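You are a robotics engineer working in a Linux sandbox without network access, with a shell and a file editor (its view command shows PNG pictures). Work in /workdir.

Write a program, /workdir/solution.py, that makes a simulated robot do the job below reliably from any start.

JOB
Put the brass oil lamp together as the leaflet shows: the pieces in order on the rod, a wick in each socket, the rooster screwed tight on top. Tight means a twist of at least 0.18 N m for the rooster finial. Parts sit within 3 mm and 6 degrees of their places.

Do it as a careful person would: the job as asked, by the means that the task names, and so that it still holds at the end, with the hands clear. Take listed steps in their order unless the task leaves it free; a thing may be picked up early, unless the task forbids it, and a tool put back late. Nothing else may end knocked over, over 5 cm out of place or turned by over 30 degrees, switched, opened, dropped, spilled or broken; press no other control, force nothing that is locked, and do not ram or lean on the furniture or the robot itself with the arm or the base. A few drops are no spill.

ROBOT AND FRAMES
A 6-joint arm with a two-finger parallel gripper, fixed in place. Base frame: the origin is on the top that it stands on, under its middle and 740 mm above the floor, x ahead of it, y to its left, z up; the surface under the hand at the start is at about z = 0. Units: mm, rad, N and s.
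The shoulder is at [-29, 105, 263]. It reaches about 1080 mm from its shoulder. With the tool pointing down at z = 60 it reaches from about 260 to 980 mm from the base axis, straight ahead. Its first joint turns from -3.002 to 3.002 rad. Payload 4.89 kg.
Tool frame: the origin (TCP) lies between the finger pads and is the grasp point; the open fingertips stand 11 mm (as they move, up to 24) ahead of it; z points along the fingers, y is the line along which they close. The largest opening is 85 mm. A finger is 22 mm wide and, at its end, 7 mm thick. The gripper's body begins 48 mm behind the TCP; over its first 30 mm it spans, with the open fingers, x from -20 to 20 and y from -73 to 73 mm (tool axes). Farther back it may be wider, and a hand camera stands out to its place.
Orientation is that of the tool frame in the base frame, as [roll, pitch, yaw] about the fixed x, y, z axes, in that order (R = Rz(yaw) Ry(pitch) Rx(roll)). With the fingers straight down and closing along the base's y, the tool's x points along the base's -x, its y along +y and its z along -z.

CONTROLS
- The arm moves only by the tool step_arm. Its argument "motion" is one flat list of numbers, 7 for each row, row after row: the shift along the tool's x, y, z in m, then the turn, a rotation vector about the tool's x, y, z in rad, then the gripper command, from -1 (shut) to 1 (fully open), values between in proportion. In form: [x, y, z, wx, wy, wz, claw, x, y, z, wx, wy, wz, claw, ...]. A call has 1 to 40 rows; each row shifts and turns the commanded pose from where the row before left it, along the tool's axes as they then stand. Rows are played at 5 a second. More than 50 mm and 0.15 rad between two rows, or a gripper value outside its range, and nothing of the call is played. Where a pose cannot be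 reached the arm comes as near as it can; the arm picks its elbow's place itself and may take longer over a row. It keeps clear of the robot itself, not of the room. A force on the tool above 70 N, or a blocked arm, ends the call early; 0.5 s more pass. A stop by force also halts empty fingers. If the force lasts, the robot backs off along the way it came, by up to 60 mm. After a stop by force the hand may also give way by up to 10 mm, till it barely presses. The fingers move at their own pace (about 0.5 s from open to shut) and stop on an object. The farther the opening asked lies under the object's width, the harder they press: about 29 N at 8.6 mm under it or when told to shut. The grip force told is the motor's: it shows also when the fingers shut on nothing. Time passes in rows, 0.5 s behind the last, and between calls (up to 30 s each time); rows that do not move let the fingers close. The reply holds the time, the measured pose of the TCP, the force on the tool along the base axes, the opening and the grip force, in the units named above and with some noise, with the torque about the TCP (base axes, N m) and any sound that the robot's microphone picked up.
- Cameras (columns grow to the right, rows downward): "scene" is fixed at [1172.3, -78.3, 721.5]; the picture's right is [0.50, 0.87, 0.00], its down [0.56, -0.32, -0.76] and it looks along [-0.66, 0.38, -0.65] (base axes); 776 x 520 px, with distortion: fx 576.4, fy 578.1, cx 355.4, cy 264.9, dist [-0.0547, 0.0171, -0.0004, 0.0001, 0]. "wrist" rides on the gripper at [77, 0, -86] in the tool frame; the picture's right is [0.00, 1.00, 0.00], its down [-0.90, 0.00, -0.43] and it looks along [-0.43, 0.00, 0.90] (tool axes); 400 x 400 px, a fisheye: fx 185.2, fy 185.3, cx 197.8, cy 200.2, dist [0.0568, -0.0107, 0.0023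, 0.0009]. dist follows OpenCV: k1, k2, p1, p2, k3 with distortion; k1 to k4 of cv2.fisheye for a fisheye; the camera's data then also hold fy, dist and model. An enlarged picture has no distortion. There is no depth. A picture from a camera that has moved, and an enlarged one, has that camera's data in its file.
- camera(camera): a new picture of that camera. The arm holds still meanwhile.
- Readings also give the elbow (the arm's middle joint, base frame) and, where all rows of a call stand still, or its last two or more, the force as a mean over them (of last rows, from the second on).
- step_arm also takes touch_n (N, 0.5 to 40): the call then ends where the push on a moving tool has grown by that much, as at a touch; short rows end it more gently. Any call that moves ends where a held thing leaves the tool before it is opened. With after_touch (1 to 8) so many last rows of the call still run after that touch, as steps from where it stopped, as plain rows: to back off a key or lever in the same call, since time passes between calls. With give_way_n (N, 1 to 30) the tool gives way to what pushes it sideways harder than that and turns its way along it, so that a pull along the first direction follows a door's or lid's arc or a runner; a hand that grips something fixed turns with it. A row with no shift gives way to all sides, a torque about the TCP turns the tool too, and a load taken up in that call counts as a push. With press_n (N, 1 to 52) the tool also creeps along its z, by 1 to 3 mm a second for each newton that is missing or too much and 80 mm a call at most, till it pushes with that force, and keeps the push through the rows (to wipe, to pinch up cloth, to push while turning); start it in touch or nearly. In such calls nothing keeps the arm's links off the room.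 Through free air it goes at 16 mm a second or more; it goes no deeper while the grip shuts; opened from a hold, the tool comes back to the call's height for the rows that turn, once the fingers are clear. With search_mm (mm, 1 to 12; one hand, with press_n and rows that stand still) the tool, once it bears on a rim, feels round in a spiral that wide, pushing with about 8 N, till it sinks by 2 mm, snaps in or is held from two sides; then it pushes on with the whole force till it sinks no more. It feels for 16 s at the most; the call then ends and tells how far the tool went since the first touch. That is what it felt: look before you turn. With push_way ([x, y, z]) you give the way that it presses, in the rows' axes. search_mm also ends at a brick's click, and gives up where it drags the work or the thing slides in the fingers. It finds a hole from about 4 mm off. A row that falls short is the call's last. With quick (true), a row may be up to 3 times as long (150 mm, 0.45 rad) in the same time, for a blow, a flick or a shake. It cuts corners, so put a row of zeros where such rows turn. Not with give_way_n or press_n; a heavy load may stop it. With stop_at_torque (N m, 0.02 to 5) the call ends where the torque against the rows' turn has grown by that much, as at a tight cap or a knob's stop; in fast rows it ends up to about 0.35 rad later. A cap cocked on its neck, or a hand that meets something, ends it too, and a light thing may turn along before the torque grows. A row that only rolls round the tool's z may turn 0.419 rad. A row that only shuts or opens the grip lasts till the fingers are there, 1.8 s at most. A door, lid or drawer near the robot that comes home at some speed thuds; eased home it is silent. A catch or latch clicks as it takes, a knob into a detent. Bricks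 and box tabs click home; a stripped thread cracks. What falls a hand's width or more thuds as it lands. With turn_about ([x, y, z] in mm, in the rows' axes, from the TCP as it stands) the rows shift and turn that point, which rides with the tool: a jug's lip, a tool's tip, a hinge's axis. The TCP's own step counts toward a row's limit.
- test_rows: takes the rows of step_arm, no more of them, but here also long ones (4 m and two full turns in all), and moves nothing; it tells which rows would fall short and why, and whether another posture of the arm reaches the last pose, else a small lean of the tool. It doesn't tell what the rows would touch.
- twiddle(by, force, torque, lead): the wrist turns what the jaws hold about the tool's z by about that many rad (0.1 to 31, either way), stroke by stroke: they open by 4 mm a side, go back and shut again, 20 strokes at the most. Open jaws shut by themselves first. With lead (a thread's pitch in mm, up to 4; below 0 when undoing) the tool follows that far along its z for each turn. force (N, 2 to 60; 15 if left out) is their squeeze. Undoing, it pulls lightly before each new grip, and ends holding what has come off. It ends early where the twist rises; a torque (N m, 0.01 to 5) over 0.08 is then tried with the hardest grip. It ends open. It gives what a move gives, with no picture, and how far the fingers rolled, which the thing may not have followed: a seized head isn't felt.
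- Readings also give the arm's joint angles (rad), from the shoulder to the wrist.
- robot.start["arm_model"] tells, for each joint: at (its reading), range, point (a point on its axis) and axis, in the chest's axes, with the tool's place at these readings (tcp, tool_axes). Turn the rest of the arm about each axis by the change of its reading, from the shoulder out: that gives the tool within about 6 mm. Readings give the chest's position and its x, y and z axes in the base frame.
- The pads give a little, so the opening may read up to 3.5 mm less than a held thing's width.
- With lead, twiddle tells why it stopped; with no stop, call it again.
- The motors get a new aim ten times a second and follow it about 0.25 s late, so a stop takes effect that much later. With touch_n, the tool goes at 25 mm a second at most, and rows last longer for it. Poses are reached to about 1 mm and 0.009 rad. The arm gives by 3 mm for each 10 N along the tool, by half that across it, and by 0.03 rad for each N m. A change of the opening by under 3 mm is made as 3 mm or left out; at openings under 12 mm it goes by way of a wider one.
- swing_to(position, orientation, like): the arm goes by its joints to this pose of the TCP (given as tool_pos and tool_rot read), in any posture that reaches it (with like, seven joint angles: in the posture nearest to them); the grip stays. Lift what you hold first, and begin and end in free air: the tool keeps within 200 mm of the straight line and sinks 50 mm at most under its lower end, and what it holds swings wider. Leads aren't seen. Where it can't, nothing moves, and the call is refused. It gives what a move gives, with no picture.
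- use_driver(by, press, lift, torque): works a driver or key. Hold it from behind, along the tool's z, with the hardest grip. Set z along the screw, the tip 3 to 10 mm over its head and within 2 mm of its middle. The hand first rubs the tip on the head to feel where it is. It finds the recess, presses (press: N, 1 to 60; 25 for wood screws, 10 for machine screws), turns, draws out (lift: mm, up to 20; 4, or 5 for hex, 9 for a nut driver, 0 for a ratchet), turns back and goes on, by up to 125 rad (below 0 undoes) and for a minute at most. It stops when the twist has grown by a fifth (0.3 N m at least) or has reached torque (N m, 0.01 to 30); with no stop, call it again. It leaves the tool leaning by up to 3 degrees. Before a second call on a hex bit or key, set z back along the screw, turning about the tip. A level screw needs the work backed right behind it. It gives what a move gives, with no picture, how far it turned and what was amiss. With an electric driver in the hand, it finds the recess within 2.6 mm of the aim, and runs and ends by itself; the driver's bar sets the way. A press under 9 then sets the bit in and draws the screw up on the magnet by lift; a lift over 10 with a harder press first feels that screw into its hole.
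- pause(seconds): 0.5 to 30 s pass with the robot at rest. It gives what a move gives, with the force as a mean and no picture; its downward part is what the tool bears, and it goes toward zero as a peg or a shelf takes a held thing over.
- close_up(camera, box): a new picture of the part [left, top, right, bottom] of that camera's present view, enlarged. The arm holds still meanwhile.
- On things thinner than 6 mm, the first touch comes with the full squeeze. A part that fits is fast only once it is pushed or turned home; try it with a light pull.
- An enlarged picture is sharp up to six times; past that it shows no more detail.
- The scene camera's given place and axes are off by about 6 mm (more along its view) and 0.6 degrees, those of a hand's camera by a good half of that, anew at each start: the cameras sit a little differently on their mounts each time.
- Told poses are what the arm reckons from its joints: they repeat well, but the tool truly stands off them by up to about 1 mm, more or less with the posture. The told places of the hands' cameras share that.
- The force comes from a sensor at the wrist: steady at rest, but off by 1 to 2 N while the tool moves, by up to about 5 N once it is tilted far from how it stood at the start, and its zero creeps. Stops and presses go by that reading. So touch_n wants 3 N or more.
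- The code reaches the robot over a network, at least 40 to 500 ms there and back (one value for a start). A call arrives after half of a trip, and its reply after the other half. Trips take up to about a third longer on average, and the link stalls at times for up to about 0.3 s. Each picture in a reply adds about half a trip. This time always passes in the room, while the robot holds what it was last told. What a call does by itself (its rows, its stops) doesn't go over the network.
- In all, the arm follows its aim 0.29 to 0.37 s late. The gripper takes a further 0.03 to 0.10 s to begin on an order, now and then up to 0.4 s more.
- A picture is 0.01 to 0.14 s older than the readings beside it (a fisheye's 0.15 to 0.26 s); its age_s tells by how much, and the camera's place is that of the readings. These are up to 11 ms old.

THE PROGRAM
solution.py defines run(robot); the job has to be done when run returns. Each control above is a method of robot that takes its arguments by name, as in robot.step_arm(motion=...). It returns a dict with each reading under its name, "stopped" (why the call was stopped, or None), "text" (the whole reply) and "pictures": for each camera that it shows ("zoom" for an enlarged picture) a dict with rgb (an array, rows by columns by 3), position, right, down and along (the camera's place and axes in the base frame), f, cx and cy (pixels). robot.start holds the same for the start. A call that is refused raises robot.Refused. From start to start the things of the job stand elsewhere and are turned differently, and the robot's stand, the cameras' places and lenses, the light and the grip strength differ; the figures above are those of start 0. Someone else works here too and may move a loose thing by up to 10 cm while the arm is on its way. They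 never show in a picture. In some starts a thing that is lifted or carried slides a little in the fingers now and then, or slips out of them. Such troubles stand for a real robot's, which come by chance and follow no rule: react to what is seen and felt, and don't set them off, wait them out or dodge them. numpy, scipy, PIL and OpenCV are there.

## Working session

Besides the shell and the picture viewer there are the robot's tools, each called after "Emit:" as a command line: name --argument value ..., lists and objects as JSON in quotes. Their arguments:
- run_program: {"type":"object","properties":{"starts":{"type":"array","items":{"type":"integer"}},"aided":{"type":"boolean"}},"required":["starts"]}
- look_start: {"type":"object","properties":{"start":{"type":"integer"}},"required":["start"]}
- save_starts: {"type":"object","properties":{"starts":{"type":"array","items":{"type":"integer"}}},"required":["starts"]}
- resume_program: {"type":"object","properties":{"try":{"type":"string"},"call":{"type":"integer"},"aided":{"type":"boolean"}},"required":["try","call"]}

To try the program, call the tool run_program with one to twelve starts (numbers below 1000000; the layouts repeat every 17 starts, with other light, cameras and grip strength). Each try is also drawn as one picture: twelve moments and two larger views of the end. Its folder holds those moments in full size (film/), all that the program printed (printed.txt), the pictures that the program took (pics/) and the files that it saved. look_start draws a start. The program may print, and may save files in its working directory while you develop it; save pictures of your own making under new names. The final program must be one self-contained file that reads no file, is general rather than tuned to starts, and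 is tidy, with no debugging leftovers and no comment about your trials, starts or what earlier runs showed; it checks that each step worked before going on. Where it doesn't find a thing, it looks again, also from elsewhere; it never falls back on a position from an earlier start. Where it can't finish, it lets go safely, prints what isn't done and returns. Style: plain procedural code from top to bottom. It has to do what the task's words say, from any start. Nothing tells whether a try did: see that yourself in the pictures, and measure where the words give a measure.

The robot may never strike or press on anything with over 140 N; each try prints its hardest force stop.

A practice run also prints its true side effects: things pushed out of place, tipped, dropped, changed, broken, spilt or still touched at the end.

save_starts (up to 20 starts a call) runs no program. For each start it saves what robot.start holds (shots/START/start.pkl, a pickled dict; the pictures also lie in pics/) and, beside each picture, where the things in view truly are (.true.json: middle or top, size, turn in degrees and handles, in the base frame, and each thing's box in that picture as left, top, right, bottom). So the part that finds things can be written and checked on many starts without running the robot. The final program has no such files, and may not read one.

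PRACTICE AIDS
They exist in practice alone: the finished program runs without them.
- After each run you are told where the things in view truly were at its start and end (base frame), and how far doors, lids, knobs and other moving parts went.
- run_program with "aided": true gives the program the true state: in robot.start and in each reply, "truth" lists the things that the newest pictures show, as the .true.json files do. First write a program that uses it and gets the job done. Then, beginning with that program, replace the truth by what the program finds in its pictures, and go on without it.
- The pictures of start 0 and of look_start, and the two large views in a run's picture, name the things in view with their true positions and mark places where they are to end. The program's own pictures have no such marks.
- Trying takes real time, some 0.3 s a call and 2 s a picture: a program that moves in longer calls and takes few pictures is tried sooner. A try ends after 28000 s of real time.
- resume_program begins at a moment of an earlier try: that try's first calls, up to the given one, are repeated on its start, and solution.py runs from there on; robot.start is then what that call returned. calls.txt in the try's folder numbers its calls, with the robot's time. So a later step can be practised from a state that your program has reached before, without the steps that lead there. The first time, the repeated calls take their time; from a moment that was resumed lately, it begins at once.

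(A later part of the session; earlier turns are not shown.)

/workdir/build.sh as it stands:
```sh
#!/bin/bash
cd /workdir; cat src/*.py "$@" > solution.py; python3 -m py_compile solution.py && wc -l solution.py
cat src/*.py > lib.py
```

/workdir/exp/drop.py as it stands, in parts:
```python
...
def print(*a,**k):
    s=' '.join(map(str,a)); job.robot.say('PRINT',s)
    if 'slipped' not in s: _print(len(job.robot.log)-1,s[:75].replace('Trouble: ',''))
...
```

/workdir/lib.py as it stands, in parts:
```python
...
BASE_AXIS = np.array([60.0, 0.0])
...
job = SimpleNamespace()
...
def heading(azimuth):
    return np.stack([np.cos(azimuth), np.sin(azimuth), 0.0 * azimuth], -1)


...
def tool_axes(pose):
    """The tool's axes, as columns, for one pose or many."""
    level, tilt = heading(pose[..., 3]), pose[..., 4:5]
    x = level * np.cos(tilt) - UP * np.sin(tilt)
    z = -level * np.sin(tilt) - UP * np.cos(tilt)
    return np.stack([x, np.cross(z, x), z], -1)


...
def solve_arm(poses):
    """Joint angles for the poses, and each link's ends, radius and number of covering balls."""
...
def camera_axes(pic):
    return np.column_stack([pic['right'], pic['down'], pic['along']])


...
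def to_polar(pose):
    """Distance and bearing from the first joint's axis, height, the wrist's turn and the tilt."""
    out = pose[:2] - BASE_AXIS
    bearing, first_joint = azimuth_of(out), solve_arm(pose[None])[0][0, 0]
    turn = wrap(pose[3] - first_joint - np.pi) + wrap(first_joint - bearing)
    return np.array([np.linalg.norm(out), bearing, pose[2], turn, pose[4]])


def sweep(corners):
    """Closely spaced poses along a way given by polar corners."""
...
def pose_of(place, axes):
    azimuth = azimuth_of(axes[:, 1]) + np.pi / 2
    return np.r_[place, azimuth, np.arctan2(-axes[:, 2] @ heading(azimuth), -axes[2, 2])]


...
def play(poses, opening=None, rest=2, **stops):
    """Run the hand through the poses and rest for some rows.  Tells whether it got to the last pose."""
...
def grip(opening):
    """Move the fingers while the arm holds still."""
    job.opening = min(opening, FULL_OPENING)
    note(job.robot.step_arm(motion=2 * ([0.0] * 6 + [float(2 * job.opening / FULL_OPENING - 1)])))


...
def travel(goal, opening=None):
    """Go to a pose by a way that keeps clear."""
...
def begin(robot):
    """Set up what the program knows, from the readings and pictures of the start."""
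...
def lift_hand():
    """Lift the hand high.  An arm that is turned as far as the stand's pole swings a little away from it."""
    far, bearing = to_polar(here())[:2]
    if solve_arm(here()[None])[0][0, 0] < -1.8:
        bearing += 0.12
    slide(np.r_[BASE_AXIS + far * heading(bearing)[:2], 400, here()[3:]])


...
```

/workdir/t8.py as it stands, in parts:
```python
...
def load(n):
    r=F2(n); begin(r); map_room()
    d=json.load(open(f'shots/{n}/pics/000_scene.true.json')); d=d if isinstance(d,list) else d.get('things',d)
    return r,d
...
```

Emit:
run_program --starts '[4012,4013,4014,4015,4016,4017,4018,4019,4020,4021,4022,4023]'

```text
start 4012: the program ran to its end; ended at 1261 s after 584 calls; force stops 0; side effects: none; picture: runs/051_start4012/film.png
truly, at the start (base frame, mm): oil lamp foot middle [500.0, 315.0, 119.0], turned 0.0 degrees; tall baluster middle [328.0, 290.0, 24.0], turned -16.0 degrees; flat lamp collar middle [457.0, 438.0, 7.0], turned 156.0 degrees; large oil dish middle [243.0, 412.0, 14.0], turned 85.0 degrees; ball bead middle [330.0, 58.0, 13.0], turned -45.0 degrees; waisted baluster middle [319.0, 147.0, 16.0], turned 93.0 degrees; small oil dish middle [856.0, 321.0, 12.0], turned -18.0 degrees; cone bead middle [215.0, 234.0, 10.0], turned 146.0 degrees; lamp wick middle [618.0, 202.0, 18.0], turned 31.0 degrees; lamp wick middle [721.0, 227.0, 18.0], turned 145.0 degrees; lamp wick middle [520.0, 166.0, 18.0], turned -19.0 degrees; lamp wick middle [547.0, 201.0, 18.0], turned 159.0 degrees; lamp wick middle [654.0, 311.0, 18.0], turned -144.0 degrees; rooster finial middle [561.0, 569.0, 10.0], turned 91.0 degrees
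truly, at the end (base frame, mm): oil lamp foot middle [500.0, 314.0, 119.0], turned 0.0 degrees; tall baluster middle [500.0, 314.0, 64.0], turned -96.0 degrees; large oil dish middle [500.0, 309.0, 114.0], turned 7.0 degrees; ball bead middle [500.0, 314.0, 141.0], turned -86.0 degrees; waisted baluster middle [500.0, 314.0, 170.0], turned 16.0 degrees; small oil dish middle [501.0, 311.0, 197.0], turned 7.0 degrees; cone bead middle [500.0, 314.0, 219.0], turned -28.0 degrees; lamp wick middle [460.0, 296.0, 123.0], turned 149.0 degrees; lamp wick middle [505.0, 271.0, 123.0], turned -3.0 degrees; lamp wick middle [542.0, 306.0, 123.0], turned -112.0 degrees; lamp wick middle [521.0, 351.0, 123.0], turned -53.0 degrees; rooster finial middle [499.0, 316.0, 261.0], turned -66.0 degrees
Trouble: the flat collar is not between the open fingers.
Trouble: the waisted baluster does not sit in the fingers as it should.
Trouble: the rooster is not between the open fingers.
Trouble: the rooster is not between the open fingers.
Trouble: the rooster is not between the open fingers.
The lamp is assembled and the rooster is tight.

start 4013: the program ran to its end; ended at 1148 s after 501 calls; force stops 0; side effects: none; picture: runs/051_start4013/film.png
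truly, at the start (base frame, mm): oil lamp foot middle [572.0, -284.0, 119.0], turned -47.0 degrees; tall baluster middle [406.0, -141.0, 24.0], turned 37.0 degrees; flat lamp collar middle [609.0, -532.0, 7.0], turned -107.0 degrees; large oil dish middle [427.0, 67.0, 14.0], turned -51.0 degrees; ball bead middle [476.0, -98.0, 13.0], turned -119.0 degrees; waisted baluster middle [760.0, -501.0, 16.0], turned 15.0 degrees; small oil dish middle [838.0, -434.0, 12.0], turned -51.0 degrees; cone bead middle [339.0, -56.0, 10.0], turned 103.0 degrees; lamp wick middle [730.0, -437.0, 18.0], turned 126.0 degrees; lamp wick middle [644.0, -166.0, 18.0], turned 22.0 degrees; lamp wick middle [772.0, -320.0, 18.0], turned 160.0 degrees; lamp wick middle [652.0, -340.0, 18.0], turned 55.0 degrees; lamp wick middle [506.0, -443.0, 18.0], turned -73.0 degrees; rooster finial middle [388.0, -359.0, 10.0], turned -62.0 degrees; wick rack middle [792.0, -269.0, 7.0], turned -45.0 degrees; lamp leaflet middle [635.0, 149.0, 133.0], turned -43.0 degrees
truly, at the end (base frame, mm): oil lamp foot middle [571.0, -284.0, 119.0], turned -48.0 degrees; tall baluster middle [571.0, -283.0, 64.0], turned -52.0 degrees; large oil dish middle [569.0, -288.0, 114.0], turned -28.0 degrees; ball bead middle [571.0, -283.0, 141.0], turned 158.0 degrees; waisted baluster middle [571.0, -283.0, 170.0], turned -40.0 degrees; small oil dish middle [567.0, -283.0, 197.0], turned -100.0 degrees; cone bead middle [571.0, -284.0, 219.0], turned -98.0 degrees; lamp wick middle [610.0, -264.0, 123.0], turned 72.0 degrees; lamp wick middle [565.0, -241.0, 123.0], turned 41.0 degrees; lamp wick middle [529.0, -276.0, 123.0], turned 79.0 degrees; lamp wick middle [551.0, -321.0, 123.0], turned -45.0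 degrees; lamp wick middle [602.0, -314.0, 123.0], turned 46.0 degrees; rooster finial middle [572.0, -282.0, 261.0], turned -127.0 degrees
solution.py:762: RuntimeWarning: overflow encountered in multiply
  job.wall_gap = MAP_CELL * (outside - inside)
Trouble: the tall baluster has slipped out of the fingers.
The lamp is assembled and the rooster is tight.

start 4014: the program ran to its end; ended at 986 s after 495 calls; force stops 0; side effects: none; picture: runs/051_start4014/film.png
truly, at the start (base frame, mm): oil lamp foot middle [460.0, 349.0, 119.0], turned -17.0 degrees; tall baluster middle [563.0, 102.0, 24.0], turned 107.0 degrees; flat lamp collar middle [615.0, 553.0, 7.0], turned 21.0 degrees; large oil dish middle [247.0, 332.0, 14.0], turned 6.0 degrees; ball bead middle [363.0, 79.0, 13.0], turned -50.0 degrees; waisted baluster middle [686.0, 538.0, 16.0], turned 175.0 degrees; small oil dish middle [920.0, 457.0, 12.0], turned 152.0 degrees; cone bead middle [375.0, 150.0, 10.0], turned -72.0 degrees; lamp wick middle [532.0, 514.0, 18.0], turned 144.0 degrees; lamp wick middle [510.0, 156.0, 18.0], turned -160.0 degrees; lamp wick middle [748.0, 318.0, 18.0], turned 165.0 degrees; lamp wick middle [655.0, 482.0, 18.0], turned 31.0 degrees; lamp wick middle [613.0, 107.0, 18.0], turned -63.0 degrees; rooster finial middle [498.0, 215.0, 10.0], turned 74.0 degrees; lamp leaflet middle [255.0, 598.0, 133.0], turned 2.0 degrees
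truly, at the end (base frame, mm): oil lamp foot middle [460.0, 349.0, 119.0], turned -17.0 degrees; tall baluster middle [460.0, 349.0, 64.0], turned 137.0 degrees; large oil dish middle [455.0, 348.0, 114.0], turned -79.0 degrees; ball bead middle [460.0, 349.0, 141.0], turned -107.0 degrees; waisted baluster middle [460.0, 349.0, 170.0], turned 63.0 degrees; small oil dish middle [462.0, 352.0, 197.0], turned 137.0 degrees; cone bead middle [459.0, 349.0, 219.0], turned -63.0 degrees; lamp wick middle [499.0, 331.0, 123.0], turned 149.0 degrees; lamp wick middle [440.0, 387.0, 123.0], turned -120.0 degrees; lamp wick middle [489.0, 380.0, 123.0], turned 13.0 degrees; lamp wick middle [455.0, 307.0, 123.0], turned 34.0 degrees; lamp wick middle [418.0, 341.0, 123.0], turned -62.0 degrees; rooster finial middle [459.0, 350.0, 261.0], turned -59.0 degrees
Trouble: the small dish is not between the open fingers.
The lamp is assembled and the rooster is tight.

start 4015: the program ran to its end; ended at 729 s after 411 calls; force stops 0; side effects: none; picture: runs/051_start4015/film.png
truly, at the start (base frame, mm): oil lamp foot middle [420.0, 108.0, 119.0], turned 177.0 degrees; tall baluster middle [352.0, 425.0, 24.0], turned 13.0 degrees; flat lamp collar middle [461.0, 266.0, 7.0], turned 23.0 degrees; large oil dish middle [218.0, 385.0, 14.0], turned 5.0 degrees; ball bead middle [260.0, 199.0, 13.0], turned 67.0 degrees; waisted baluster middle [584.0, 271.0, 16.0], turned -149.0 degrees; small oil dish middle [638.0, 167.0, 12.0], turned 175.0 degrees; cone bead middle [187.0, 215.0, 10.0], turned 4.0 degrees; lamp wick middle [673.0, 346.0, 18.0], turned 22.0 degrees; lamp wick middle [450.0, 445.0, 18.0], turned 0.0 degrees; lamp wick middle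 [838.0, 260.0, 18.0], turned -2.0 degrees; lamp wick middle [613.0, 366.0, 18.0], turned -176.0 degrees; lamp wick middle [760.0, 600.0, 18.0], turned 160.0 degrees; rooster finial middle [378.0, 281.0, 10.0], turned 71.0 degrees
truly, at the end (base frame, mm): oil lamp foot middle [341.0, 70.0, 119.0], turned 176.0 degrees; tall baluster middle [340.0, 70.0, 64.0], turned 87.0 degrees; large oil dish middle [346.0, 71.0, 115.0], turned 101.0 degrees; ball bead middle [340.0, 70.0, 141.0], turned -167.0 degrees; waisted baluster middle [341.0, 70.0, 170.0], turned -33.0 degrees; small oil dish middle [341.0, 74.0, 198.0], turned 171.0 degrees; cone bead middle [187.0, 215.0, 10.0], turned 4.0 degrees; lamp wick middle [383.0, 78.0, 123.0], turned -166.0 degrees; lamp wick middle [302.0, 88.0, 123.0], turned -167.0 degrees; lamp wick middle [362.0, 33.0, 123.0], turned 96.0 degrees; lamp wick middle [311.0, 39.0, 123.0], turned -176.0 degrees; lamp wick middle [346.0, 113.0, 123.0], turned 24.0 degrees; rooster finial middle [378.0, 281.0, 10.0], turned 71.0 degrees
Trouble: the hand met something on its way down to the small dish.
Trouble: the arm did not get where it was sent (stopped in row 2: the arm was blocked (arm near the robot's body); the commanded pose is now the measured one).
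Trouble: the arm did not get where it was sent (None).
Trouble: the arm did not get where it was sent (None).
Trouble: the arm did not get where it was sent (None).
Trouble: the arm did not get where it was sent (None).
Trouble: the arm did not get where it was sent (None).
Trouble: the arm did not get where it was sent (None).
Not done: put the small dish on the rod; put the cone bead on the rod; start the rooster on the thread; screw the rooster down; turn the rooster tight; see to the wick in socket 1; see to the wick in socket 2; see to the wick in socket 3; see to the wick in socket 4; see to the wick in socket 5; take the hand away.

start 4016: the program ran to its end; ended at 1050 s after 528 calls; force stops 0; side effects: none; picture: runs/051_start4016/film.png
truly, at the start (base frame, mm): oil lamp foot middle [612.0, -185.0, 119.0], turned -41.0 degrees; tall baluster middle [500.0, -358.0, 24.0], turned 35.0 degrees; flat lamp collar middle [708.0, -588.0, 7.0], turned 106.0 degrees; large oil dish middle [359.0, 39.0, 14.0], turned 82.0 degrees; ball bead middle [428.0, -161.0, 13.0], turned -89.0 degrees; waisted baluster middle [875.0, -226.0, 16.0], turned 50.0 degrees; small oil dish middle [868.0, -517.0, 12.0], turned 59.0 degrees; cone bead middle [578.0, -65.0, 10.0], turned 39.0 degrees; lamp wick middle [769.0, -488.0, 18.0], turned 79.0 degrees; lamp wick middle [873.0, -408.0, 18.0], turned 175.0 degrees; lamp wick middle [641.0, -66.0, 18.0], turned -43.0 degrees; lamp wick middle [731.0, -476.0, 18.0], turned 41.0 degrees; lamp wick middle [685.0, -298.0, 18.0], turned 155.0 degrees; rooster finial middle [896.0, -127.0, 10.0], turned -41.0 degrees; lamp leaflet middle [556.0, 191.0, 133.0], turned -52.0 degrees
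truly, at the end (base frame, mm): oil lamp foot middle [613.0, -186.0, 119.0], turned -42.0 degrees; tall baluster middle [613.0, -186.0, 64.0], turned 65.0 degrees; large oil dish middle [610.0, -190.0, 114.0], turned -43.0 degrees; ball bead middle [613.0, -186.0, 141.0], turned -102.0 degrees; waisted baluster middle [613.0, -186.0, 170.0], turned -7.0 degrees; small oil dish middle [617.0, -186.0, 197.0], turned 101.0 degrees; cone bead middle [613.0, -186.0, 219.0], turned 108.0 degrees; lamp wick middle [619.0, -143.0, 123.0], turned 2.0 degrees; lamp wick middle [575.0, -168.0, 123.0], turned 170.0 degrees; lamp wick middle [585.0, -218.0, 123.0], turned -177.0 degrees; lamp wick middle [635.0, -224.0, 123.0], turned -161.0 degrees; lamp wick middle [656.0, -178.0, 123.0], turned -133.0 degrees; rooster finial middle [614.0, -185.0, 261.0], turned -115.0 degrees; lamp leaflet middle [556.0, 191.0, 133.0], turned -52.0 degrees
The lamp is assembled and the rooster is tight.

start 4017: the program ran to its end; ended at 1171 s after 540 calls; force stops 0; side effects: none; picture: runs/051_start4017/film.png
truly, at the start (base frame, mm): oil lamp foot middle [258.0, -525.0, 119.0], turned -74.0 degrees; tall baluster middle [231.0, -394.0, 24.0], turned -108.0 degrees; flat lamp collar middle [108.0, -677.0, 7.0], turned -4.0 degrees; large oil dish middle [368.0, -166.0, 14.0], turned 116.0 degrees; ball bead middle [143.0, -299.0, 13.0], turned 17.0 degrees; waisted baluster middle [496.0, -536.0, 16.0], turned -57.0 degrees; small oil dish middle [195.0, -797.0, 12.0], turned 158.0 degrees; cone bead middle [133.0, -361.0, 10.0], turned 154.0 degrees; lamp wick middle [594.0, -708.0, 18.0], turned -71.0 degrees; lamp wick middle [484.0, -700.0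, 18.0], turned -23.0 degrees; lamp wick middle [292.0, -691.0, 18.0], turned -166.0 degrees; lamp wick middle [493.0, -818.0, 18.0], turned 10.0 degrees; lamp wick middle [389.0, -899.0, 18.0], turned 164.0 degrees; rooster finial middle [45.0, -577.0, 10.0], turned 2.0 degrees
truly, at the end (base frame, mm): oil lamp foot middle [258.0, -525.0, 119.0], turned -75.0 degrees; tall baluster middle [257.0, -525.0, 64.0], turned -68.0 degrees; large oil dish middle [256.0, -530.0, 114.0], turned -17.0 degrees; ball bead middle [258.0, -525.0, 141.0], turned -153.0 degrees; waisted baluster middle [257.0, -525.0, 170.0], turned 132.0 degrees; small oil dish middle [261.0, -523.0, 197.0], turned 127.0 degrees; cone bead middle [257.0, -525.0, 219.0], turned -139.0 degrees; lamp wick middle [244.0, -484.0, 123.0], turned -63.0 degrees; lamp wick middle [292.0, -499.0, 123.0], turned 173.0 degrees; lamp wick middle [215.0, -526.0, 123.0], turned 162.0 degrees; lamp wick middle [246.0, -566.0, 123.0], turned 92.0 degrees; lamp wick middle [293.0, -549.0, 123.0], turned -3.0 degrees; rooster finial middle [256.0, -525.0, 261.0], turned 9.0 degrees; lamp leaflet middle [588.0, -190.0, 133.0], turned -90.0 degrees
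The lamp is assembled and the rooster is tight.

start 4018: the program ran to its end; ended at 1261 s after 632 calls; force stops 0; side effects: none; picture: runs/051_start4018/film.png
truly, at the start (base frame, mm): oil lamp foot middle [163.0, 554.0, 119.0], turned -33.0 degrees; tall baluster middle [172.0, 385.0, 24.0], turned -82.0 degrees; flat lamp collar middle [314.0, 746.0, 7.0], turned -117.0 degrees; large oil dish middle [-1.0, 363.0, 14.0], turned 39.0 degrees; ball bead middle [241.0, 449.0, 13.0], turned -151.0 degrees; waisted baluster middle [336.0, 662.0, 16.0], turned 35.0 degrees; small oil dish middle [85.0, 887.0, 12.0], turned -44.0 degrees; cone bead middle [368.0, 501.0, 10.0], turned -130.0 degrees; lamp wick middle [266.0, 511.0, 18.0], turned 160.0 degrees; lamp wick middle [118.0, 658.0, 18.0], turned 61.0 degrees; lamp wick middle [-11.0, 532.0, 18.0], turned -79.0 degrees; lamp wick middle [53.0, 650.0, 18.0], turned 156.0 degrees; lamp wick middle [320.0, 905.0, 18.0], turned -165.0 degrees; rooster finial middle [538.0, 724.0, 10.0], turned -79.0 degrees; lamp leaflet middle [-289.0, 466.0, 133.0], turned 50.0 degrees
truly, at the end (base frame, mm): oil lamp foot middle [163.0, 553.0, 119.0], turned -33.0 degrees; tall baluster middle [163.0, 553.0, 64.0], turned -33.0 degrees; large oil dish middle [157.0, 554.0, 114.0], turned -95.0 degrees; ball bead middle [163.0, 553.0, 141.0], turned 141.0 degrees; waisted baluster middle [162.0, 553.0, 170.0], turned 34.0 degrees; small oil dish middle [161.0, 550.0, 197.0], turned -23.0 degrees; cone bead middle [163.0, 553.0, 219.0], turned -111.0 degrees; lamp wick middle [200.0, 575.0, 123.0], turned -161.0 degrees; lamp wick middle [153.0, 595.0, 123.0], turned 54.0 degrees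; lamp wick middle [120.0, 557.0, 123.0], turned 166.0 degrees; lamp wick middle [145.0, 514.0, 123.0], turned -98.0 degrees; lamp wick middle [194.0, 525.0, 123.0], turned -97.0 degrees; rooster finial middle [164.0, 552.0, 261.0], turned 158.0 degrees
Trouble: the large dish does not go over the rod.
The lamp is assembled and the rooster is tight.

start 4019: the program ran to its end; ended at 1158 s after 510 calls; force stops 0; side effects: none; picture: runs/051_start4019/film.png
truly, at the start (base frame, mm): oil lamp foot middle [568.0, 282.0, 119.0], turned 165.0 degrees; tall baluster middle [668.0, 74.0, 24.0], turned -153.0 degrees; flat lamp collar middle [449.0, 105.0, 7.0], turned -67.0 degrees; large oil dish middle [238.0, 269.0, 14.0], turned 152.0 degrees; ball bead middle [388.0, -5.0, 13.0], turned 141.0 degrees; waisted baluster middle [791.0, 203.0, 16.0], turned -72.0 degrees; small oil dish middle [932.0, 347.0, 12.0], turned -123.0 degrees; cone bead middle [450.0, 307.0, 10.0], turned -96.0 degrees; lamp wick middle [671.0, 129.0, 18.0], turned 155.0 degrees; lamp wick middle [916.0, 258.0, 18.0], turned -4.0 degrees; lamp wick middle [520.0, 90.0, 18.0], turned 173.0 degrees; lamp wick middle [701.0, 155.0, 18.0], turned -89.0 degrees; lamp wick middle [823.0, 142.0, 18.0], turned 88.0 degrees; rooster finial middle [560.0, 474.0, 10.0], turned -138.0 degrees; wick rack middle [750.0, 370.0, 7.0], turned 0.0 degrees
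truly, at the end (base frame, mm): oil lamp foot middle [595.0, 254.0, 119.0], turned 164.0 degrees; tall baluster middle [595.0, 254.0, 64.0], turned 143.0 degrees; large oil dish middle [599.0, 251.0, 114.0], turned 48.0 degrees; ball bead middle [595.0, 254.0, 141.0], turned -129.0 degrees; waisted baluster middle [594.0, 254.0, 170.0], turned -66.0 degrees; small oil dish middle [594.0, 257.0, 197.0], turned -168.0 degrees; cone bead middle [594.0, 254.0, 219.0], turned -84.0 degrees; lamp wick middle [632.0, 275.0, 123.0], turned -33.0 degrees; lamp wick middle [552.0, 259.0, 123.0], turned -80.0 degrees; lamp wick middle [578.0, 215.0, 123.0], turned -130.0 degrees; lamp wick middle [586.0, 296.0, 123.0], turned 84.0 degrees; lamp wick middle [627.0, 225.0, 123.0], turned -73.0 degrees; rooster finial middle [594.0, 256.0, 261.0], turned -78.0 degrees
Trouble: the waisted baluster is not between the open fingers.
The lamp is assembled and the rooster is tight.

start 4020: the program ran to its end; ended at 988 s after 496 calls; force stops 0; side effects: none; picture: runs/051_start4020/film.png
truly, at the start (base frame, mm): oil lamp foot middle [295.0, -544.0, 119.0], turned -168.0 degrees; tall baluster middle [23.0, -329.0, 24.0], turned 29.0 degrees; flat lamp collar middle [82.0, -739.0, 7.0], turned -110.0 degrees; large oil dish middle [243.0, -202.0, 14.0], turned 156.0 degrees; ball bead middle [50.0, -628.0, 13.0], turned -53.0 degrees; waisted baluster middle [98.0, -560.0, 16.0], turned -146.0 degrees; small oil dish middle [242.0, -925.0, 12.0], turned -102.0 degrees; cone bead middle [240.0, -365.0, 10.0], turned -98.0 degrees; lamp wick middle [167.0, -583.0, 18.0], turned 63.0 degrees; lamp wick middle [143.0, -405.0, 18.0], turned -176.0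 degrees; lamp wick middle [244.0, -734.0, 18.0], turned -49.0 degrees; lamp wick middle [213.0, -679.0, 18.0], turned -145.0 degrees; lamp wick middle [257.0, -689.0, 18.0], turned -155.0 degrees; rooster finial middle [456.0, -715.0, 10.0], turned 22.0 degrees; lamp leaflet middle [499.0, -384.0, 133.0], turned -91.0 degrees
truly, at the end (base frame, mm): oil lamp foot middle [295.0, -544.0, 119.0], turned -169.0 degrees; tall baluster middle [294.0, -545.0, 64.0], turned 123.0 degrees; large oil dish middle [291.0, -540.0, 114.0], turned -140.0 degrees; ball bead middle [294.0, -545.0, 141.0], turned -4.0 degrees; waisted baluster middle [294.0, -545.0, 170.0], turned -95.0 degrees; small oil dish middle [292.0, -542.0, 197.0], turned -142.0 degrees; cone bead middle [294.0, -544.0, 219.0], turned -98.0 degrees; lamp wick middle [317.0, -508.0, 123.0], turned -129.0 degrees; lamp wick middle [267.0, -511.0, 123.0], turned -78.0 degrees; lamp wick middle [336.0, -555.0, 123.0], turned -172.0 degrees; lamp wick middle [297.0, -587.0, 123.0], turned -90.0 degrees; lamp wick middle [255.0, -561.0, 123.0], turned -134.0 degrees; rooster finial middle [296.0, -544.0, 261.0], turned -167.0 degrees; lamp leaflet middle [499.0, -384.0, 133.0], turned -91.0 degrees
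The lamp is assembled and the rooster is tight.

start 4021: the program ran to its end; ended at 1009 s after 483 calls; force stops 0; side effects: none; picture: runs/051_start4021/film.png
truly, at the start (base frame, mm): oil lamp foot middle [522.0, 368.0, 119.0], turned -168.0 degrees; tall baluster middle [460.0, 176.0, 24.0], turned 72.0 degrees; flat lamp collar middle [693.0, 322.0, 7.0], turned -56.0 degrees; large oil dish middle [256.0, 279.0, 14.0], turned 69.0 degrees; ball bead middle [293.0, 431.0, 13.0], turned 2.0 degrees; waisted baluster middle [701.0, -11.0, 16.0], turned 108.0 degrees; small oil dish middle [831.0, 290.0, 12.0], turned -116.0 degrees; cone bead middle [418.0, 94.0, 10.0], turned 27.0 degrees; lamp wick middle [605.0, 185.0, 18.0], turned 83.0 degrees; lamp wick middle [639.0, 448.0, 18.0], turned -160.0 degrees; lamp wick middle [550.0, 240.0, 18.0], turned -105.0 degrees; lamp wick middle [630.0, 501.0, 18.0], turned 123.0 degrees; lamp wick middle [781.0, 474.0, 18.0], turned 145.0 degrees; rooster finial middle [615.0, 98.0, 10.0], turned 60.0 degrees
truly, at the end (base frame, mm): oil lamp foot middle [520.0, 368.0, 119.0], turned -168.0 degrees; tall baluster middle [520.0, 368.0, 64.0], turned 16.0 degrees; large oil dish middle [517.0, 363.0, 114.0], turned -31.0 degrees; ball bead middle [520.0, 368.0, 141.0], turned -68.0 degrees; small oil dish middle [517.0, 368.0, 197.0], turned -103.0 degrees; cone bead middle [520.0, 367.0, 219.0], turned 61.0 degrees; lamp wick middle [516.0, 411.0, 123.0], turned -82.0 degrees; lamp wick middle [548.0, 336.0, 123.0], turned -63.0 degrees; lamp wick middle [498.0, 332.0, 123.0], turned 22.0 degrees; lamp wick middle [559.0, 384.0, 123.0], turned -120.0 degrees; rooster finial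 middle [521.0, 366.0, 261.0], turned 118.0 degrees
The lamp is assembled and the rooster is tight.

start 4022: the program ran to its end; ended at 1002 s after 525 calls; force stops 0; side effects: none; picture: runs/051_start4022/film.png
truly, at the start (base frame, mm): oil lamp foot middle [801.0, -205.0, 119.0], turned -68.0 degrees; tall baluster middle [816.0, 64.0, 24.0], turned 178.0 degrees; flat lamp collar middle [1068.0, -28.0, 7.0], turned 75.0 degrees; large oil dish middle [555.0, -91.0, 14.0], turned -21.0 degrees; ball bead middle [626.0, 45.0, 13.0], turned 62.0 degrees; waisted baluster middle [973.0, -166.0, 16.0], turned 107.0 degrees; small oil dish middle [1076.0, -191.0, 12.0], turned 58.0 degrees; cone bead middle [792.0, -72.0, 10.0], turned -112.0 degrees; lamp wick middle [853.0, -45.0, 18.0], turned 161.0 degrees; lamp wick middle [767.0, 26.0, 18.0], turned -120.0 degrees; lamp wick middle [811.0, -16.0, 18.0], turned -15.0 degrees; lamp wick middle [908.0, 54.0, 18.0], turned 23.0 degrees; lamp wick middle [933.0, 20.0, 18.0], turned -110.0 degrees; rooster finial middle [895.0, 216.0, 10.0], turned 94.0 degrees; lamp leaflet middle [567.0, 253.0, 133.0], turned -3.0 degrees
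truly, at the end (base frame, mm): oil lamp foot middle [764.0, -307.0, 119.0], turned -68.0 degrees; tall baluster middle [764.0, -307.0, 64.0], turned 137.0 degrees; large oil dish middle [761.0, -311.0, 114.0], turned -39.0 degrees; ball bead middle [764.0, -307.0, 141.0], turned 6.0 degrees; waisted baluster middle [764.0, -307.0, 170.0], turned 140.0 degrees; small oil dish middle [768.0, -306.0, 197.0], turned 104.0 degrees; cone bead middle [764.0, -307.0, 219.0], turned -122.0 degrees; lamp wick middle [806.0, -295.0, 123.0], turned 16.0 degrees; lamp wick middle [737.0, -340.0, 123.0], turned -70.0 degrees; lamp wick middle [724.0, -292.0, 123.0], turned -105.0 degrees; lamp wick middle [788.0, -342.0, 123.0], turned 126.0 degrees; lamp wick middle [767.0, -264.0, 123.0], turned -122.0 degrees; rooster finial middle [765.0, -305.0, 261.0], turned -116.0 degrees
The lamp is assembled and the rooster is tight.

start 4023: the program ran to its end; ended at 1150 s after 581 calls; force stops 0; side effects: none; picture: runs/051_start4023/film.png
truly, at the start (base frame, mm): oil lamp foot middle [344.0, 181.0, 119.0], turned -172.0 degrees; tall baluster middle [415.0, 335.0, 24.0], turned 116.0 degrees; flat lamp collar middle [796.0, 126.0, 7.0], turned -65.0 degrees; large oil dish middle [170.0, 370.0, 14.0], turned -54.0 degrees; ball bead middle [311.0, 383.0, 13.0], turned -46.0 degrees; waisted baluster middle [727.0, 542.0, 16.0], turned 147.0 degrees; small oil dish middle [858.0, 308.0, 12.0], turned 92.0 degrees; cone bead middle [569.0, 303.0, 10.0], turned -71.0 degrees; lamp wick middle [706.0, 368.0, 18.0], turned 10.0 degrees; lamp wick middle [726.0, 478.0, 18.0], turned 101.0 degrees; lamp wick middle [639.0, 67.0, 18.0], turned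 -82.0 degrees; lamp wick middle [681.0, 276.0, 18.0], turned -151.0 degrees; lamp wick middle [605.0, 256.0, 18.0], turned 175.0 degrees; rooster finial middle [483.0, 141.0, 10.0], turned 75.0 degrees; wick rack middle [700.0, 420.0, 7.0], turned 0.0 degrees
truly, at the end (base frame, mm): oil lamp foot middle [385.0, 180.0, 119.0], turned -169.0 degrees; large oil dish middle [380.0, 180.0, 114.0], turned -94.0 degrees; small oil dish middle [384.0, 184.0, 197.0], turned -166.0 degrees; cone bead middle [384.0, 180.0, 219.0], turned -73.0 degrees; lamp wick middle [374.0, 222.0, 123.0], turned 113.0 degrees; lamp wick middle [369.0, 140.0, 123.0], turned -59.0 degrees; rooster finial middle [384.0, 182.0, 261.0], turned -75.0 degrees
The lamp is assembled and the rooster is tight.
```

```bash
cd /workdir
tail -45 runs/051_start4015/calls.txt | tr '\n' ';'; ls runs/051_start4015/pics | tail -12 | tr '\n' ' '
```

```text
367 656.7 s step_arm;368 658.2 s step_arm;369 659.6 s step_arm;370 661.1 s step_arm;371 661.2 s close_up;372 662.8 s step_arm;373 664.6 s step_arm;374 664.8 s close_up;375 669.3 s step_arm;376 669.5 s close_up;377 671.5 s step_arm;378 671.7 s close_up;379 673.4 s step_arm;380 673.6 s close_up;381 673.9 s close_up;382 676.6 s step_arm;383 678.3 s step_arm;384 679.7 s step_arm;385 681.2 s step_arm;386 683.6 s step_arm;387 685.2 s step_arm;388 690.8 s step_arm;389 692.2 s step_arm;390 694.3 s step_arm;391 694.4 s close_up;392 694.8 s close_up;393 696.8 s step_arm;394 701.4 s step_arm;395 702.5 s step_arm;396 706.1 s step_arm;397 707.1 s step_arm;398 709.3 s step_arm;399 710.4 s step_arm;400 712.5 s step_arm;401 713.5 s step_arm;402 715.2 s step_arm;403 716.3 s step_arm;404 717.8 s step_arm;405 718.8 s step_arm;406 720.2 s step_arm;407 721.3 s step_arm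;408 722.7 s step_arm;409 723.7 s step_arm;410 725.2 s step_arm;411 729.2 s step_arm;419_zoom.json 419_zoom.png 421_zoom.json 421_zoom.png 423_zoom.json 423_zoom.png 424_zoom.json 424_zoom.png 435_zoom.json 435_zoom.png 436_zoom.json 436_zoom.png 
```

View /workdir/runs/051_start4015/film.png

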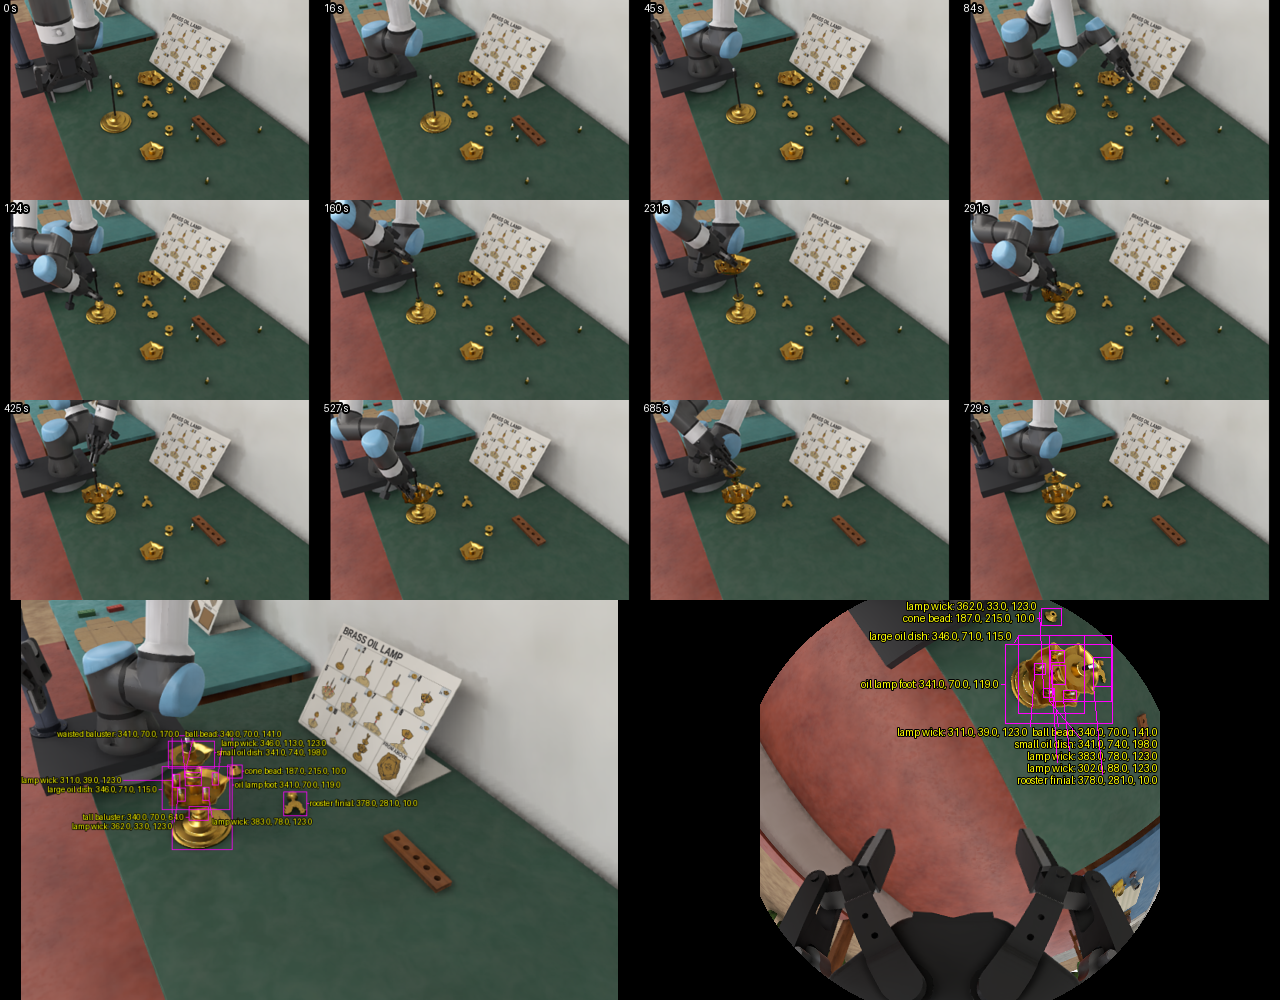

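```bash
cd /workdir && cat > t31.py <<'EOF'
import sys,glob,json,numpy as np
from lib import *
np.set_printoptions(precision=2,suppress=True,linewidth=200)
r=sys.argv[1]; lo,hi=int(sys.argv[2]),int(sys.argv[3])
w=json.load(open(f'runs/{r}/pics/000_wrist.json')); A0=np.diag([-1.,1,-1]); told=A0.T@camera_axes(w)
for f in sorted(glob.glob(f'runs/{r}/pics/*_zoom.json')):
    n=int(f.split('/')[-1].split('_')[0])
    if not lo<=n<=hi: continue
    j=json.load(open(f)); im=cv2.imread(f[:-4]+'png')
    if im.shape[1]!=400: print(n,'scene'); continue
    ax=camera_axes(j)@told.T; p=np.array(j['position'])-ax@[77,0,-86]; pose=pose_of(p,ax)
    print(n,pose,'q',solve_arm(pose[None])[0][0])
EOF
python3 t31.py 051_start4015 400 440; cat > /tmp/show.py <<'EOF'
def run(robot):
    print(robot.start['text'])
EOF
cp /tmp/show.py solution.py
```

```text
404 [333.98  33.73 217.46   4.54   0.67] q [-0.94 -0.48  2.54  1.56  1.11 -2.46]
406 [636.33 160.61 150.68   4.19   0.65] q [-0.2   0.43  2.14  2.8   0.96 -1.17]
414 [633.73 155.59  31.42   4.19   0.66] q [-0.22  0.73  2.15  3.11  0.95 -1.19]
417 [633.54 155.5   52.96   4.19   0.66] q [-0.22  0.68  2.16  3.06  0.94 -1.19]
419 [337.08  63.75 313.48   4.16   0.65] q [-1.   -0.88  2.44  1.25  0.99 -2.11]
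421 [364.63  47.03 283.62   4.16   0.65] q [-0.92 -0.72  2.5   1.51  0.97 -2.02]
423 [315.49  77.46 284.15   4.16   0.65] q [-1.08 -1.    2.52  1.15  1.02 -2.2 ]
424 [315.53  77.55 284.15   4.16   0.65] q [-1.08 -1.    2.52  1.15  1.01 -2.2 ]
435 [321.81  40.02 281.39   4.16   0.66] q [-1.16 -0.89  2.51  1.19  1.04 -2.29]
436 [321.81  40.01 281.39   4.16   0.66] q [-1.16 -0.89  2.51  1.19  1.04 -2.29]
```

Emit:
resume_program --try "051_start4015" --call 386

```text
start 4015: the program ran to its end; ended at 684 s after 0 calls; force stops 0; side effects: lamp bowl is still touched; picture: runs/052_start4015/film.png
truly, at the start (base frame, mm): oil lamp foot middle [420.0, 108.0, 119.0], turned 177.0 degrees; tall baluster middle [352.0, 425.0, 24.0], turned 13.0 degrees; flat lamp collar middle [461.0, 266.0, 7.0], turned 23.0 degrees; large oil dish middle [218.0, 385.0, 14.0], turned 5.0 degrees; ball bead middle [260.0, 199.0, 13.0], turned 67.0 degrees; waisted baluster middle [584.0, 271.0, 16.0], turned -149.0 degrees; small oil dish middle [638.0, 167.0, 12.0], turned 175.0 degrees; cone bead middle [187.0, 215.0, 10.0], turned 4.0 degrees; lamp wick middle [673.0, 346.0, 18.0], turned 22.0 degrees; lamp wick middle [450.0, 445.0, 18.0], turned 0.0 degrees; lamp wick middle [838.0, 260.0, 18.0], turned -2.0 degrees; lamp wick middle [613.0, 366.0, 18.0], turned -176.0 degrees; lamp wick middle [760.0, 600.0, 18.0], turned 160.0 degrees; rooster finial middle [378.0, 281.0, 10.0], turned 71.0 degrees
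truly, at the end (base frame, mm): oil lamp foot middle [341.0, 70.0, 119.0], turned 176.0 degrees; tall baluster middle [340.0, 70.0, 64.0], turned 87.0 degrees; large oil dish middle [346.0, 71.0, 115.0], turned 101.0 degrees; ball bead middle [340.0, 70.0, 141.0], turned -167.0 degrees; waisted baluster middle [341.0, 70.0, 170.0], turned -33.0 degrees; small oil dish middle [341.0, 74.0, 239.0], turned 171.0 degrees; cone bead middle [187.0, 215.0, 10.0], turned 4.0 degrees; lamp wick middle [383.0, 78.0, 123.0], turned -166.0 degrees; lamp wick middle [302.0, 88.0, 123.0], turned -167.0 degrees; lamp wick middle [362.0, 33.0, 123.0], turned 96.0 degrees; lamp wick middle [311.0, 39.0, 123.0], turned -176.0 degrees; lamp wick middle [346.0, 113.0, 123.0], turned 24.0 degrees; rooster finial middle [378.0, 281.0, 10.0], turned 71.0 degrees
time_s: 683.6
tool_pos: [335.5, 63.0, 259.3]
tool_rot: [-3.136, 0.661, -2.12]
contact_force: [1.2, 1.1, -1.8]
mean force: [1.61, 0.99, -1.97]
wrist_torque: [-0.1, 0.09, 0.05]
gripper_width: 23.2
finger_force: 38.0
joint angles: [-1.016, -0.873, 0.0, 2.581, 1.377, 0.986, -2.135]
elbow: [-106.0, 280.8, 536.0]
joints allow a turn about the tool's z of: [0.524, -0.873]
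chest position: [0.0, 0.1, 262.8]
chest axes: [[1.0, 0.0, 0.0], [0.0, 1.0, 0.0], [0.0, 0.0, 1.0]]
```

Emit:
resume_program --try "051_start4015" --call 388

```text
start 4015: the program ran to its end; ended at 691 s after 0 calls; force stops 0; side effects: lamp bowl is still touched; picture: runs/053_start4015/film.png
truly, at the start (base frame, mm): oil lamp foot middle [420.0, 108.0, 119.0], turned 177.0 degrees; tall baluster middle [352.0, 425.0, 24.0], turned 13.0 degrees; flat lamp collar middle [461.0, 266.0, 7.0], turned 23.0 degrees; large oil dish middle [218.0, 385.0, 14.0], turned 5.0 degrees; ball bead middle [260.0, 199.0, 13.0], turned 67.0 degrees; waisted baluster middle [584.0, 271.0, 16.0], turned -149.0 degrees; small oil dish middle [638.0, 167.0, 12.0], turned 175.0 degrees; cone bead middle [187.0, 215.0, 10.0], turned 4.0 degrees; lamp wick middle [673.0, 346.0, 18.0], turned 22.0 degrees; lamp wick middle [450.0, 445.0, 18.0], turned 0.0 degrees; lamp wick middle [838.0, 260.0, 18.0], turned -2.0 degrees; lamp wick middle [613.0, 366.0, 18.0], turned -176.0 degrees; lamp wick middle [760.0, 600.0, 18.0], turned 160.0 degrees; rooster finial middle [378.0, 281.0, 10.0], turned 71.0 degrees
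truly, at the end (base frame, mm): oil lamp foot middle [341.0, 70.0, 119.0], turned 176.0 degrees; tall baluster middle [340.0, 70.0, 64.0], turned 87.0 degrees; large oil dish middle [346.0, 71.0, 115.0], turned 101.0 degrees; ball bead middle [340.0, 70.0, 141.0], turned -167.0 degrees; waisted baluster middle [341.0, 70.0, 170.0], turned -33.0 degrees; small oil dish middle [341.0, 74.0, 226.0], turned 171.0 degrees; cone bead middle [187.0, 215.0, 10.0], turned 4.0 degrees; lamp wick middle [383.0, 78.0, 123.0], turned -166.0 degrees; lamp wick middle [302.0, 88.0, 123.0], turned -167.0 degrees; lamp wick middle [362.0, 33.0, 123.0], turned 96.0 degrees; lamp wick middle [311.0, 39.0, 123.0], turned -176.0 degrees; lamp wick middle [346.0, 113.0, 123.0], turned 24.0 degrees; rooster finial middle [378.0, 281.0, 10.0], turned 71.0 degrees
time_s: 690.8
tool_pos: [335.5, 63.2, 246.0]
tool_rot: [-3.136, 0.661, -2.12]
contact_force: [1.6, 0.4, -0.8]
mean force: [1.81, 0.53, -0.77]
wrist_torque: [-0.1, 0.18, 0.1]
gripper_width: 23.2
finger_force: 38.0
joint angles: [-1.016, -0.864, 0.0, 2.613, 1.419, 0.986, -2.133]
elbow: [-105.0, 277.8, 539.0]
joints allow a turn about the tool's z of: [0.524, 0.0]
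chest position: [0.0, 0.1, 262.8]
chest axes: [[1.0, 0.0, 0.0], [0.0, 1.0, 0.0], [0.0, 0.0, 1.0]]
```

Emit:
resume_program --try "051_start4015" --call 396

```text
start 4015: the program ran to its end; ended at 706 s after 0 calls; force stops 0; side effects: none; picture: runs/054_start4015/film.png
truly, at the start (base frame, mm): oil lamp foot middle [420.0, 108.0, 119.0], turned 177.0 degrees; tall baluster middle [352.0, 425.0, 24.0], turned 13.0 degrees; flat lamp collar middle [461.0, 266.0, 7.0], turned 23.0 degrees; large oil dish middle [218.0, 385.0, 14.0], turned 5.0 degrees; ball bead middle [260.0, 199.0, 13.0], turned 67.0 degrees; waisted baluster middle [584.0, 271.0, 16.0], turned -149.0 degrees; small oil dish middle [638.0, 167.0, 12.0], turned 175.0 degrees; cone bead middle [187.0, 215.0, 10.0], turned 4.0 degrees; lamp wick middle [673.0, 346.0, 18.0], turned 22.0 degrees; lamp wick middle [450.0, 445.0, 18.0], turned 0.0 degrees; lamp wick middle [838.0, 260.0, 18.0], turned -2.0 degrees; lamp wick middle [613.0, 366.0, 18.0], turned -176.0 degrees; lamp wick middle [760.0, 600.0, 18.0], turned 160.0 degrees; rooster finial middle [378.0, 281.0, 10.0], turned 71.0 degrees
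truly, at the end (base frame, mm): oil lamp foot middle [341.0, 70.0, 119.0], turned 176.0 degrees; tall baluster middle [340.0, 70.0, 64.0], turned 87.0 degrees; large oil dish middle [346.0, 71.0, 115.0], turned 101.0 degrees; ball bead middle [340.0, 70.0, 141.0], turned -167.0 degrees; waisted baluster middle [341.0, 70.0, 170.0], turned -33.0 degrees; small oil dish middle [341.0, 74.0, 198.0], turned 171.0 degrees; cone bead middle [187.0, 215.0, 10.0], turned 4.0 degrees; lamp wick middle [383.0, 78.0, 123.0], turned -166.0 degrees; lamp wick middle [302.0, 88.0, 123.0], turned -167.0 degrees; lamp wick middle [362.0, 33.0, 123.0], turned 96.0 degrees; lamp wick middle [311.0, 39.0, 123.0], turned -176.0 degrees; lamp wick middle [346.0, 113.0, 123.0], turned 24.0 degrees; rooster finial middle [378.0, 281.0, 10.0], turned 71.0 degrees
time_s: 706.1
tool_pos: [335.8, 63.7, 305.9]
tool_rot: [3.138, 0.656, -2.127]
contact_force: [1.2, 0.7, -0.7]
mean force: [1.16, 0.88, -0.59]
wrist_torque: [-0.05, 0.06, 0.04]
gripper_width: 41.6
finger_force: 0.1
joint angles: [-1.002, -0.88, 0.0, 2.461, 1.258, 0.99, -2.115]
elbow: [-111.0, 278.8, 534.0]
joints allow a turn about the tool's z of: [5.061, -0.873]
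chest position: [0.0, 0.1, 262.8]
chest axes: [[1.0, 0.0, 0.0], [0.0, 1.0, 0.0], [0.0, 0.0, 1.0]]
```

```bash
cd /workdir && cat > exp/probe_body.py <<'EOF'
import pickle
def run(robot):
    begin(robot); lift_hand()
    home=np.r_[BASE_AXIS+520*heading(0.3)[:2],400,0.3+np.pi,0]
    travel(home); rng=np.random.default_rng(1); out=[]
    for opening in (85,28):
        grip(opening); play([home])
        for n in range(260):
            turn=rng.uniform(-2.6,2.6); tilt=rng.choice([0,0.35,0.66,0.66,0.75,-0.4,-0.75]); z=rng.uniform(40,340)
            first=to_polar(home); a=np.array([500,0.3,400,turn,tilt]); b=a.copy(); b[2]=z
            lead=sweep([first,a,b]); lead=lead[np.linspace(0,len(lead)-1,8).astype(int)[1:]]
            rad=np.array([np.r_[BASE_AXIS+f*heading(0.3)[:2],z,0.3+np.pi+turn,tilt] for f in np.linspace(440,184,33)])
            poses=np.vstack([lead,rad]); place,axes,rows=job.aim_place,job.aim_axes,[]
            for pose in poses:
                t=Rotation.from_matrix(axes.T@tool_axes(pose)).as_rotvec()
                rows+=[*(axes.T@(pose[:3]-place)/1000),*t,2*opening/85-1]; place,axes=pose[:3],tool_axes(pose)
            try: r=robot.test_rows(motion=[float(v) for v in rows]); text=r['text']
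            except robot.Refused as e: text='REFUSED '+str(e)
            out.append((opening,poses,text))
            if n<3: print(text[:400])
    pickle.dump(out,open('probe.pkl','wb'))
EOF
./build.sh exp/probe_body.py
```

```text
1917 solution.py
```

Emit:
run_program --starts '[3]' --aided true

```text
start 3: the program ran to its end; ended at 182 s after 526 calls; force stops 0; side effects: none; picture: runs/055_start3/film.png
truly, at the start (base frame, mm): oil lamp foot middle [420.0, 108.0, 119.0], turned 177.0 degrees; tall baluster middle [352.0, 425.0, 24.0], turned 13.0 degrees; flat lamp collar middle [461.0, 266.0, 7.0], turned 23.0 degrees; large oil dish middle [218.0, 385.0, 14.0], turned 5.0 degrees; ball bead middle [260.0, 199.0, 13.0], turned 67.0 degrees; waisted baluster middle [584.0, 271.0, 16.0], turned -149.0 degrees; small oil dish middle [638.0, 167.0, 12.0], turned 175.0 degrees; cone bead middle [187.0, 215.0, 10.0], turned 4.0 degrees; lamp wick middle [673.0, 346.0, 18.0], turned 22.0 degrees; lamp wick middle [450.0, 445.0, 18.0], turned 0.0 degrees; lamp wick middle [838.0, 260.0, 18.0], turned -2.0 degrees; lamp wick middle [613.0, 366.0, 18.0], turned -176.0 degrees; lamp wick middle [760.0, 600.0, 18.0], turned 160.0 degrees; rooster finial middle [378.0, 281.0, 10.0], turned 71.0 degrees
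truly, at the end (base frame, mm): oil lamp foot middle [420.0, 108.0, 119.0], turned 177.0 degrees; tall baluster middle [352.0, 425.0, 24.0], turned 13.0 degrees; flat lamp collar middle [461.0, 266.0, 7.0], turned 23.0 degrees; large oil dish middle [218.0, 385.0, 14.0], turned 5.0 degrees; ball bead middle [260.0, 199.0, 13.0], turned 67.0 degrees; waisted baluster middle [584.0, 271.0, 16.0], turned -149.0 degrees; small oil dish middle [638.0, 167.0, 12.0], turned 175.0 degrees; cone bead middle [187.0, 215.0, 10.0], turned 4.0 degrees; lamp wick middle [673.0, 346.0, 18.0], turned 22.0 degrees; lamp wick middle [450.0, 445.0, 18.0], turned 0.0 degrees; lamp wick middle [838.0, 260.0, 18.0], turned -2.0 degrees; lamp wick middle [613.0, 366.0, 18.0], turned -176.0 degrees; lamp wick middle [760.0, 600.0, 18.0], turned 160.0 degrees; rooster finial middle [378.0, 281.0, 10.0], turned 71.0 degrees
every row is in reach
would fall short: row 20, 21, 22, 23, 24, 25, 26, 27, 28, 29, 30, 31, 32, 33, 34, 35, 36, 37, 38, 39, 40 (row 20: the arm would meet the robot's body; short by 8.0 mm and 0.0 rad; no clear posture reaches the last pose from here; it does with the tool turned by [-0.209, -0.087, -0.122] rad about the base axes)
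would fall short: row 23, 24, 25, 26, 27, 28, 29, 30, 31, 32, 33, 34, 35, 36, 37, 38, 39, 40 (row 23: the arm would meet the robot's body; short by 5.0 mm and 0.0 rad; no clear posture reaches the last pose from here; it does with the tool turned by [-0.489, 0.052, -0.175] rad about the base axes)
would fall short: row 32, 33, 34, 35, 36, 37, 38, 39, 40 (row 32: the arm would meet the robot's body; short by 9.0 mm and 0.0 rad; no clear posture reaches the last pose from here; it does with the tool turned by [-0.244, -0.105, 0.0] rad about the base axes)
every row is in reach
every row is in reach
```

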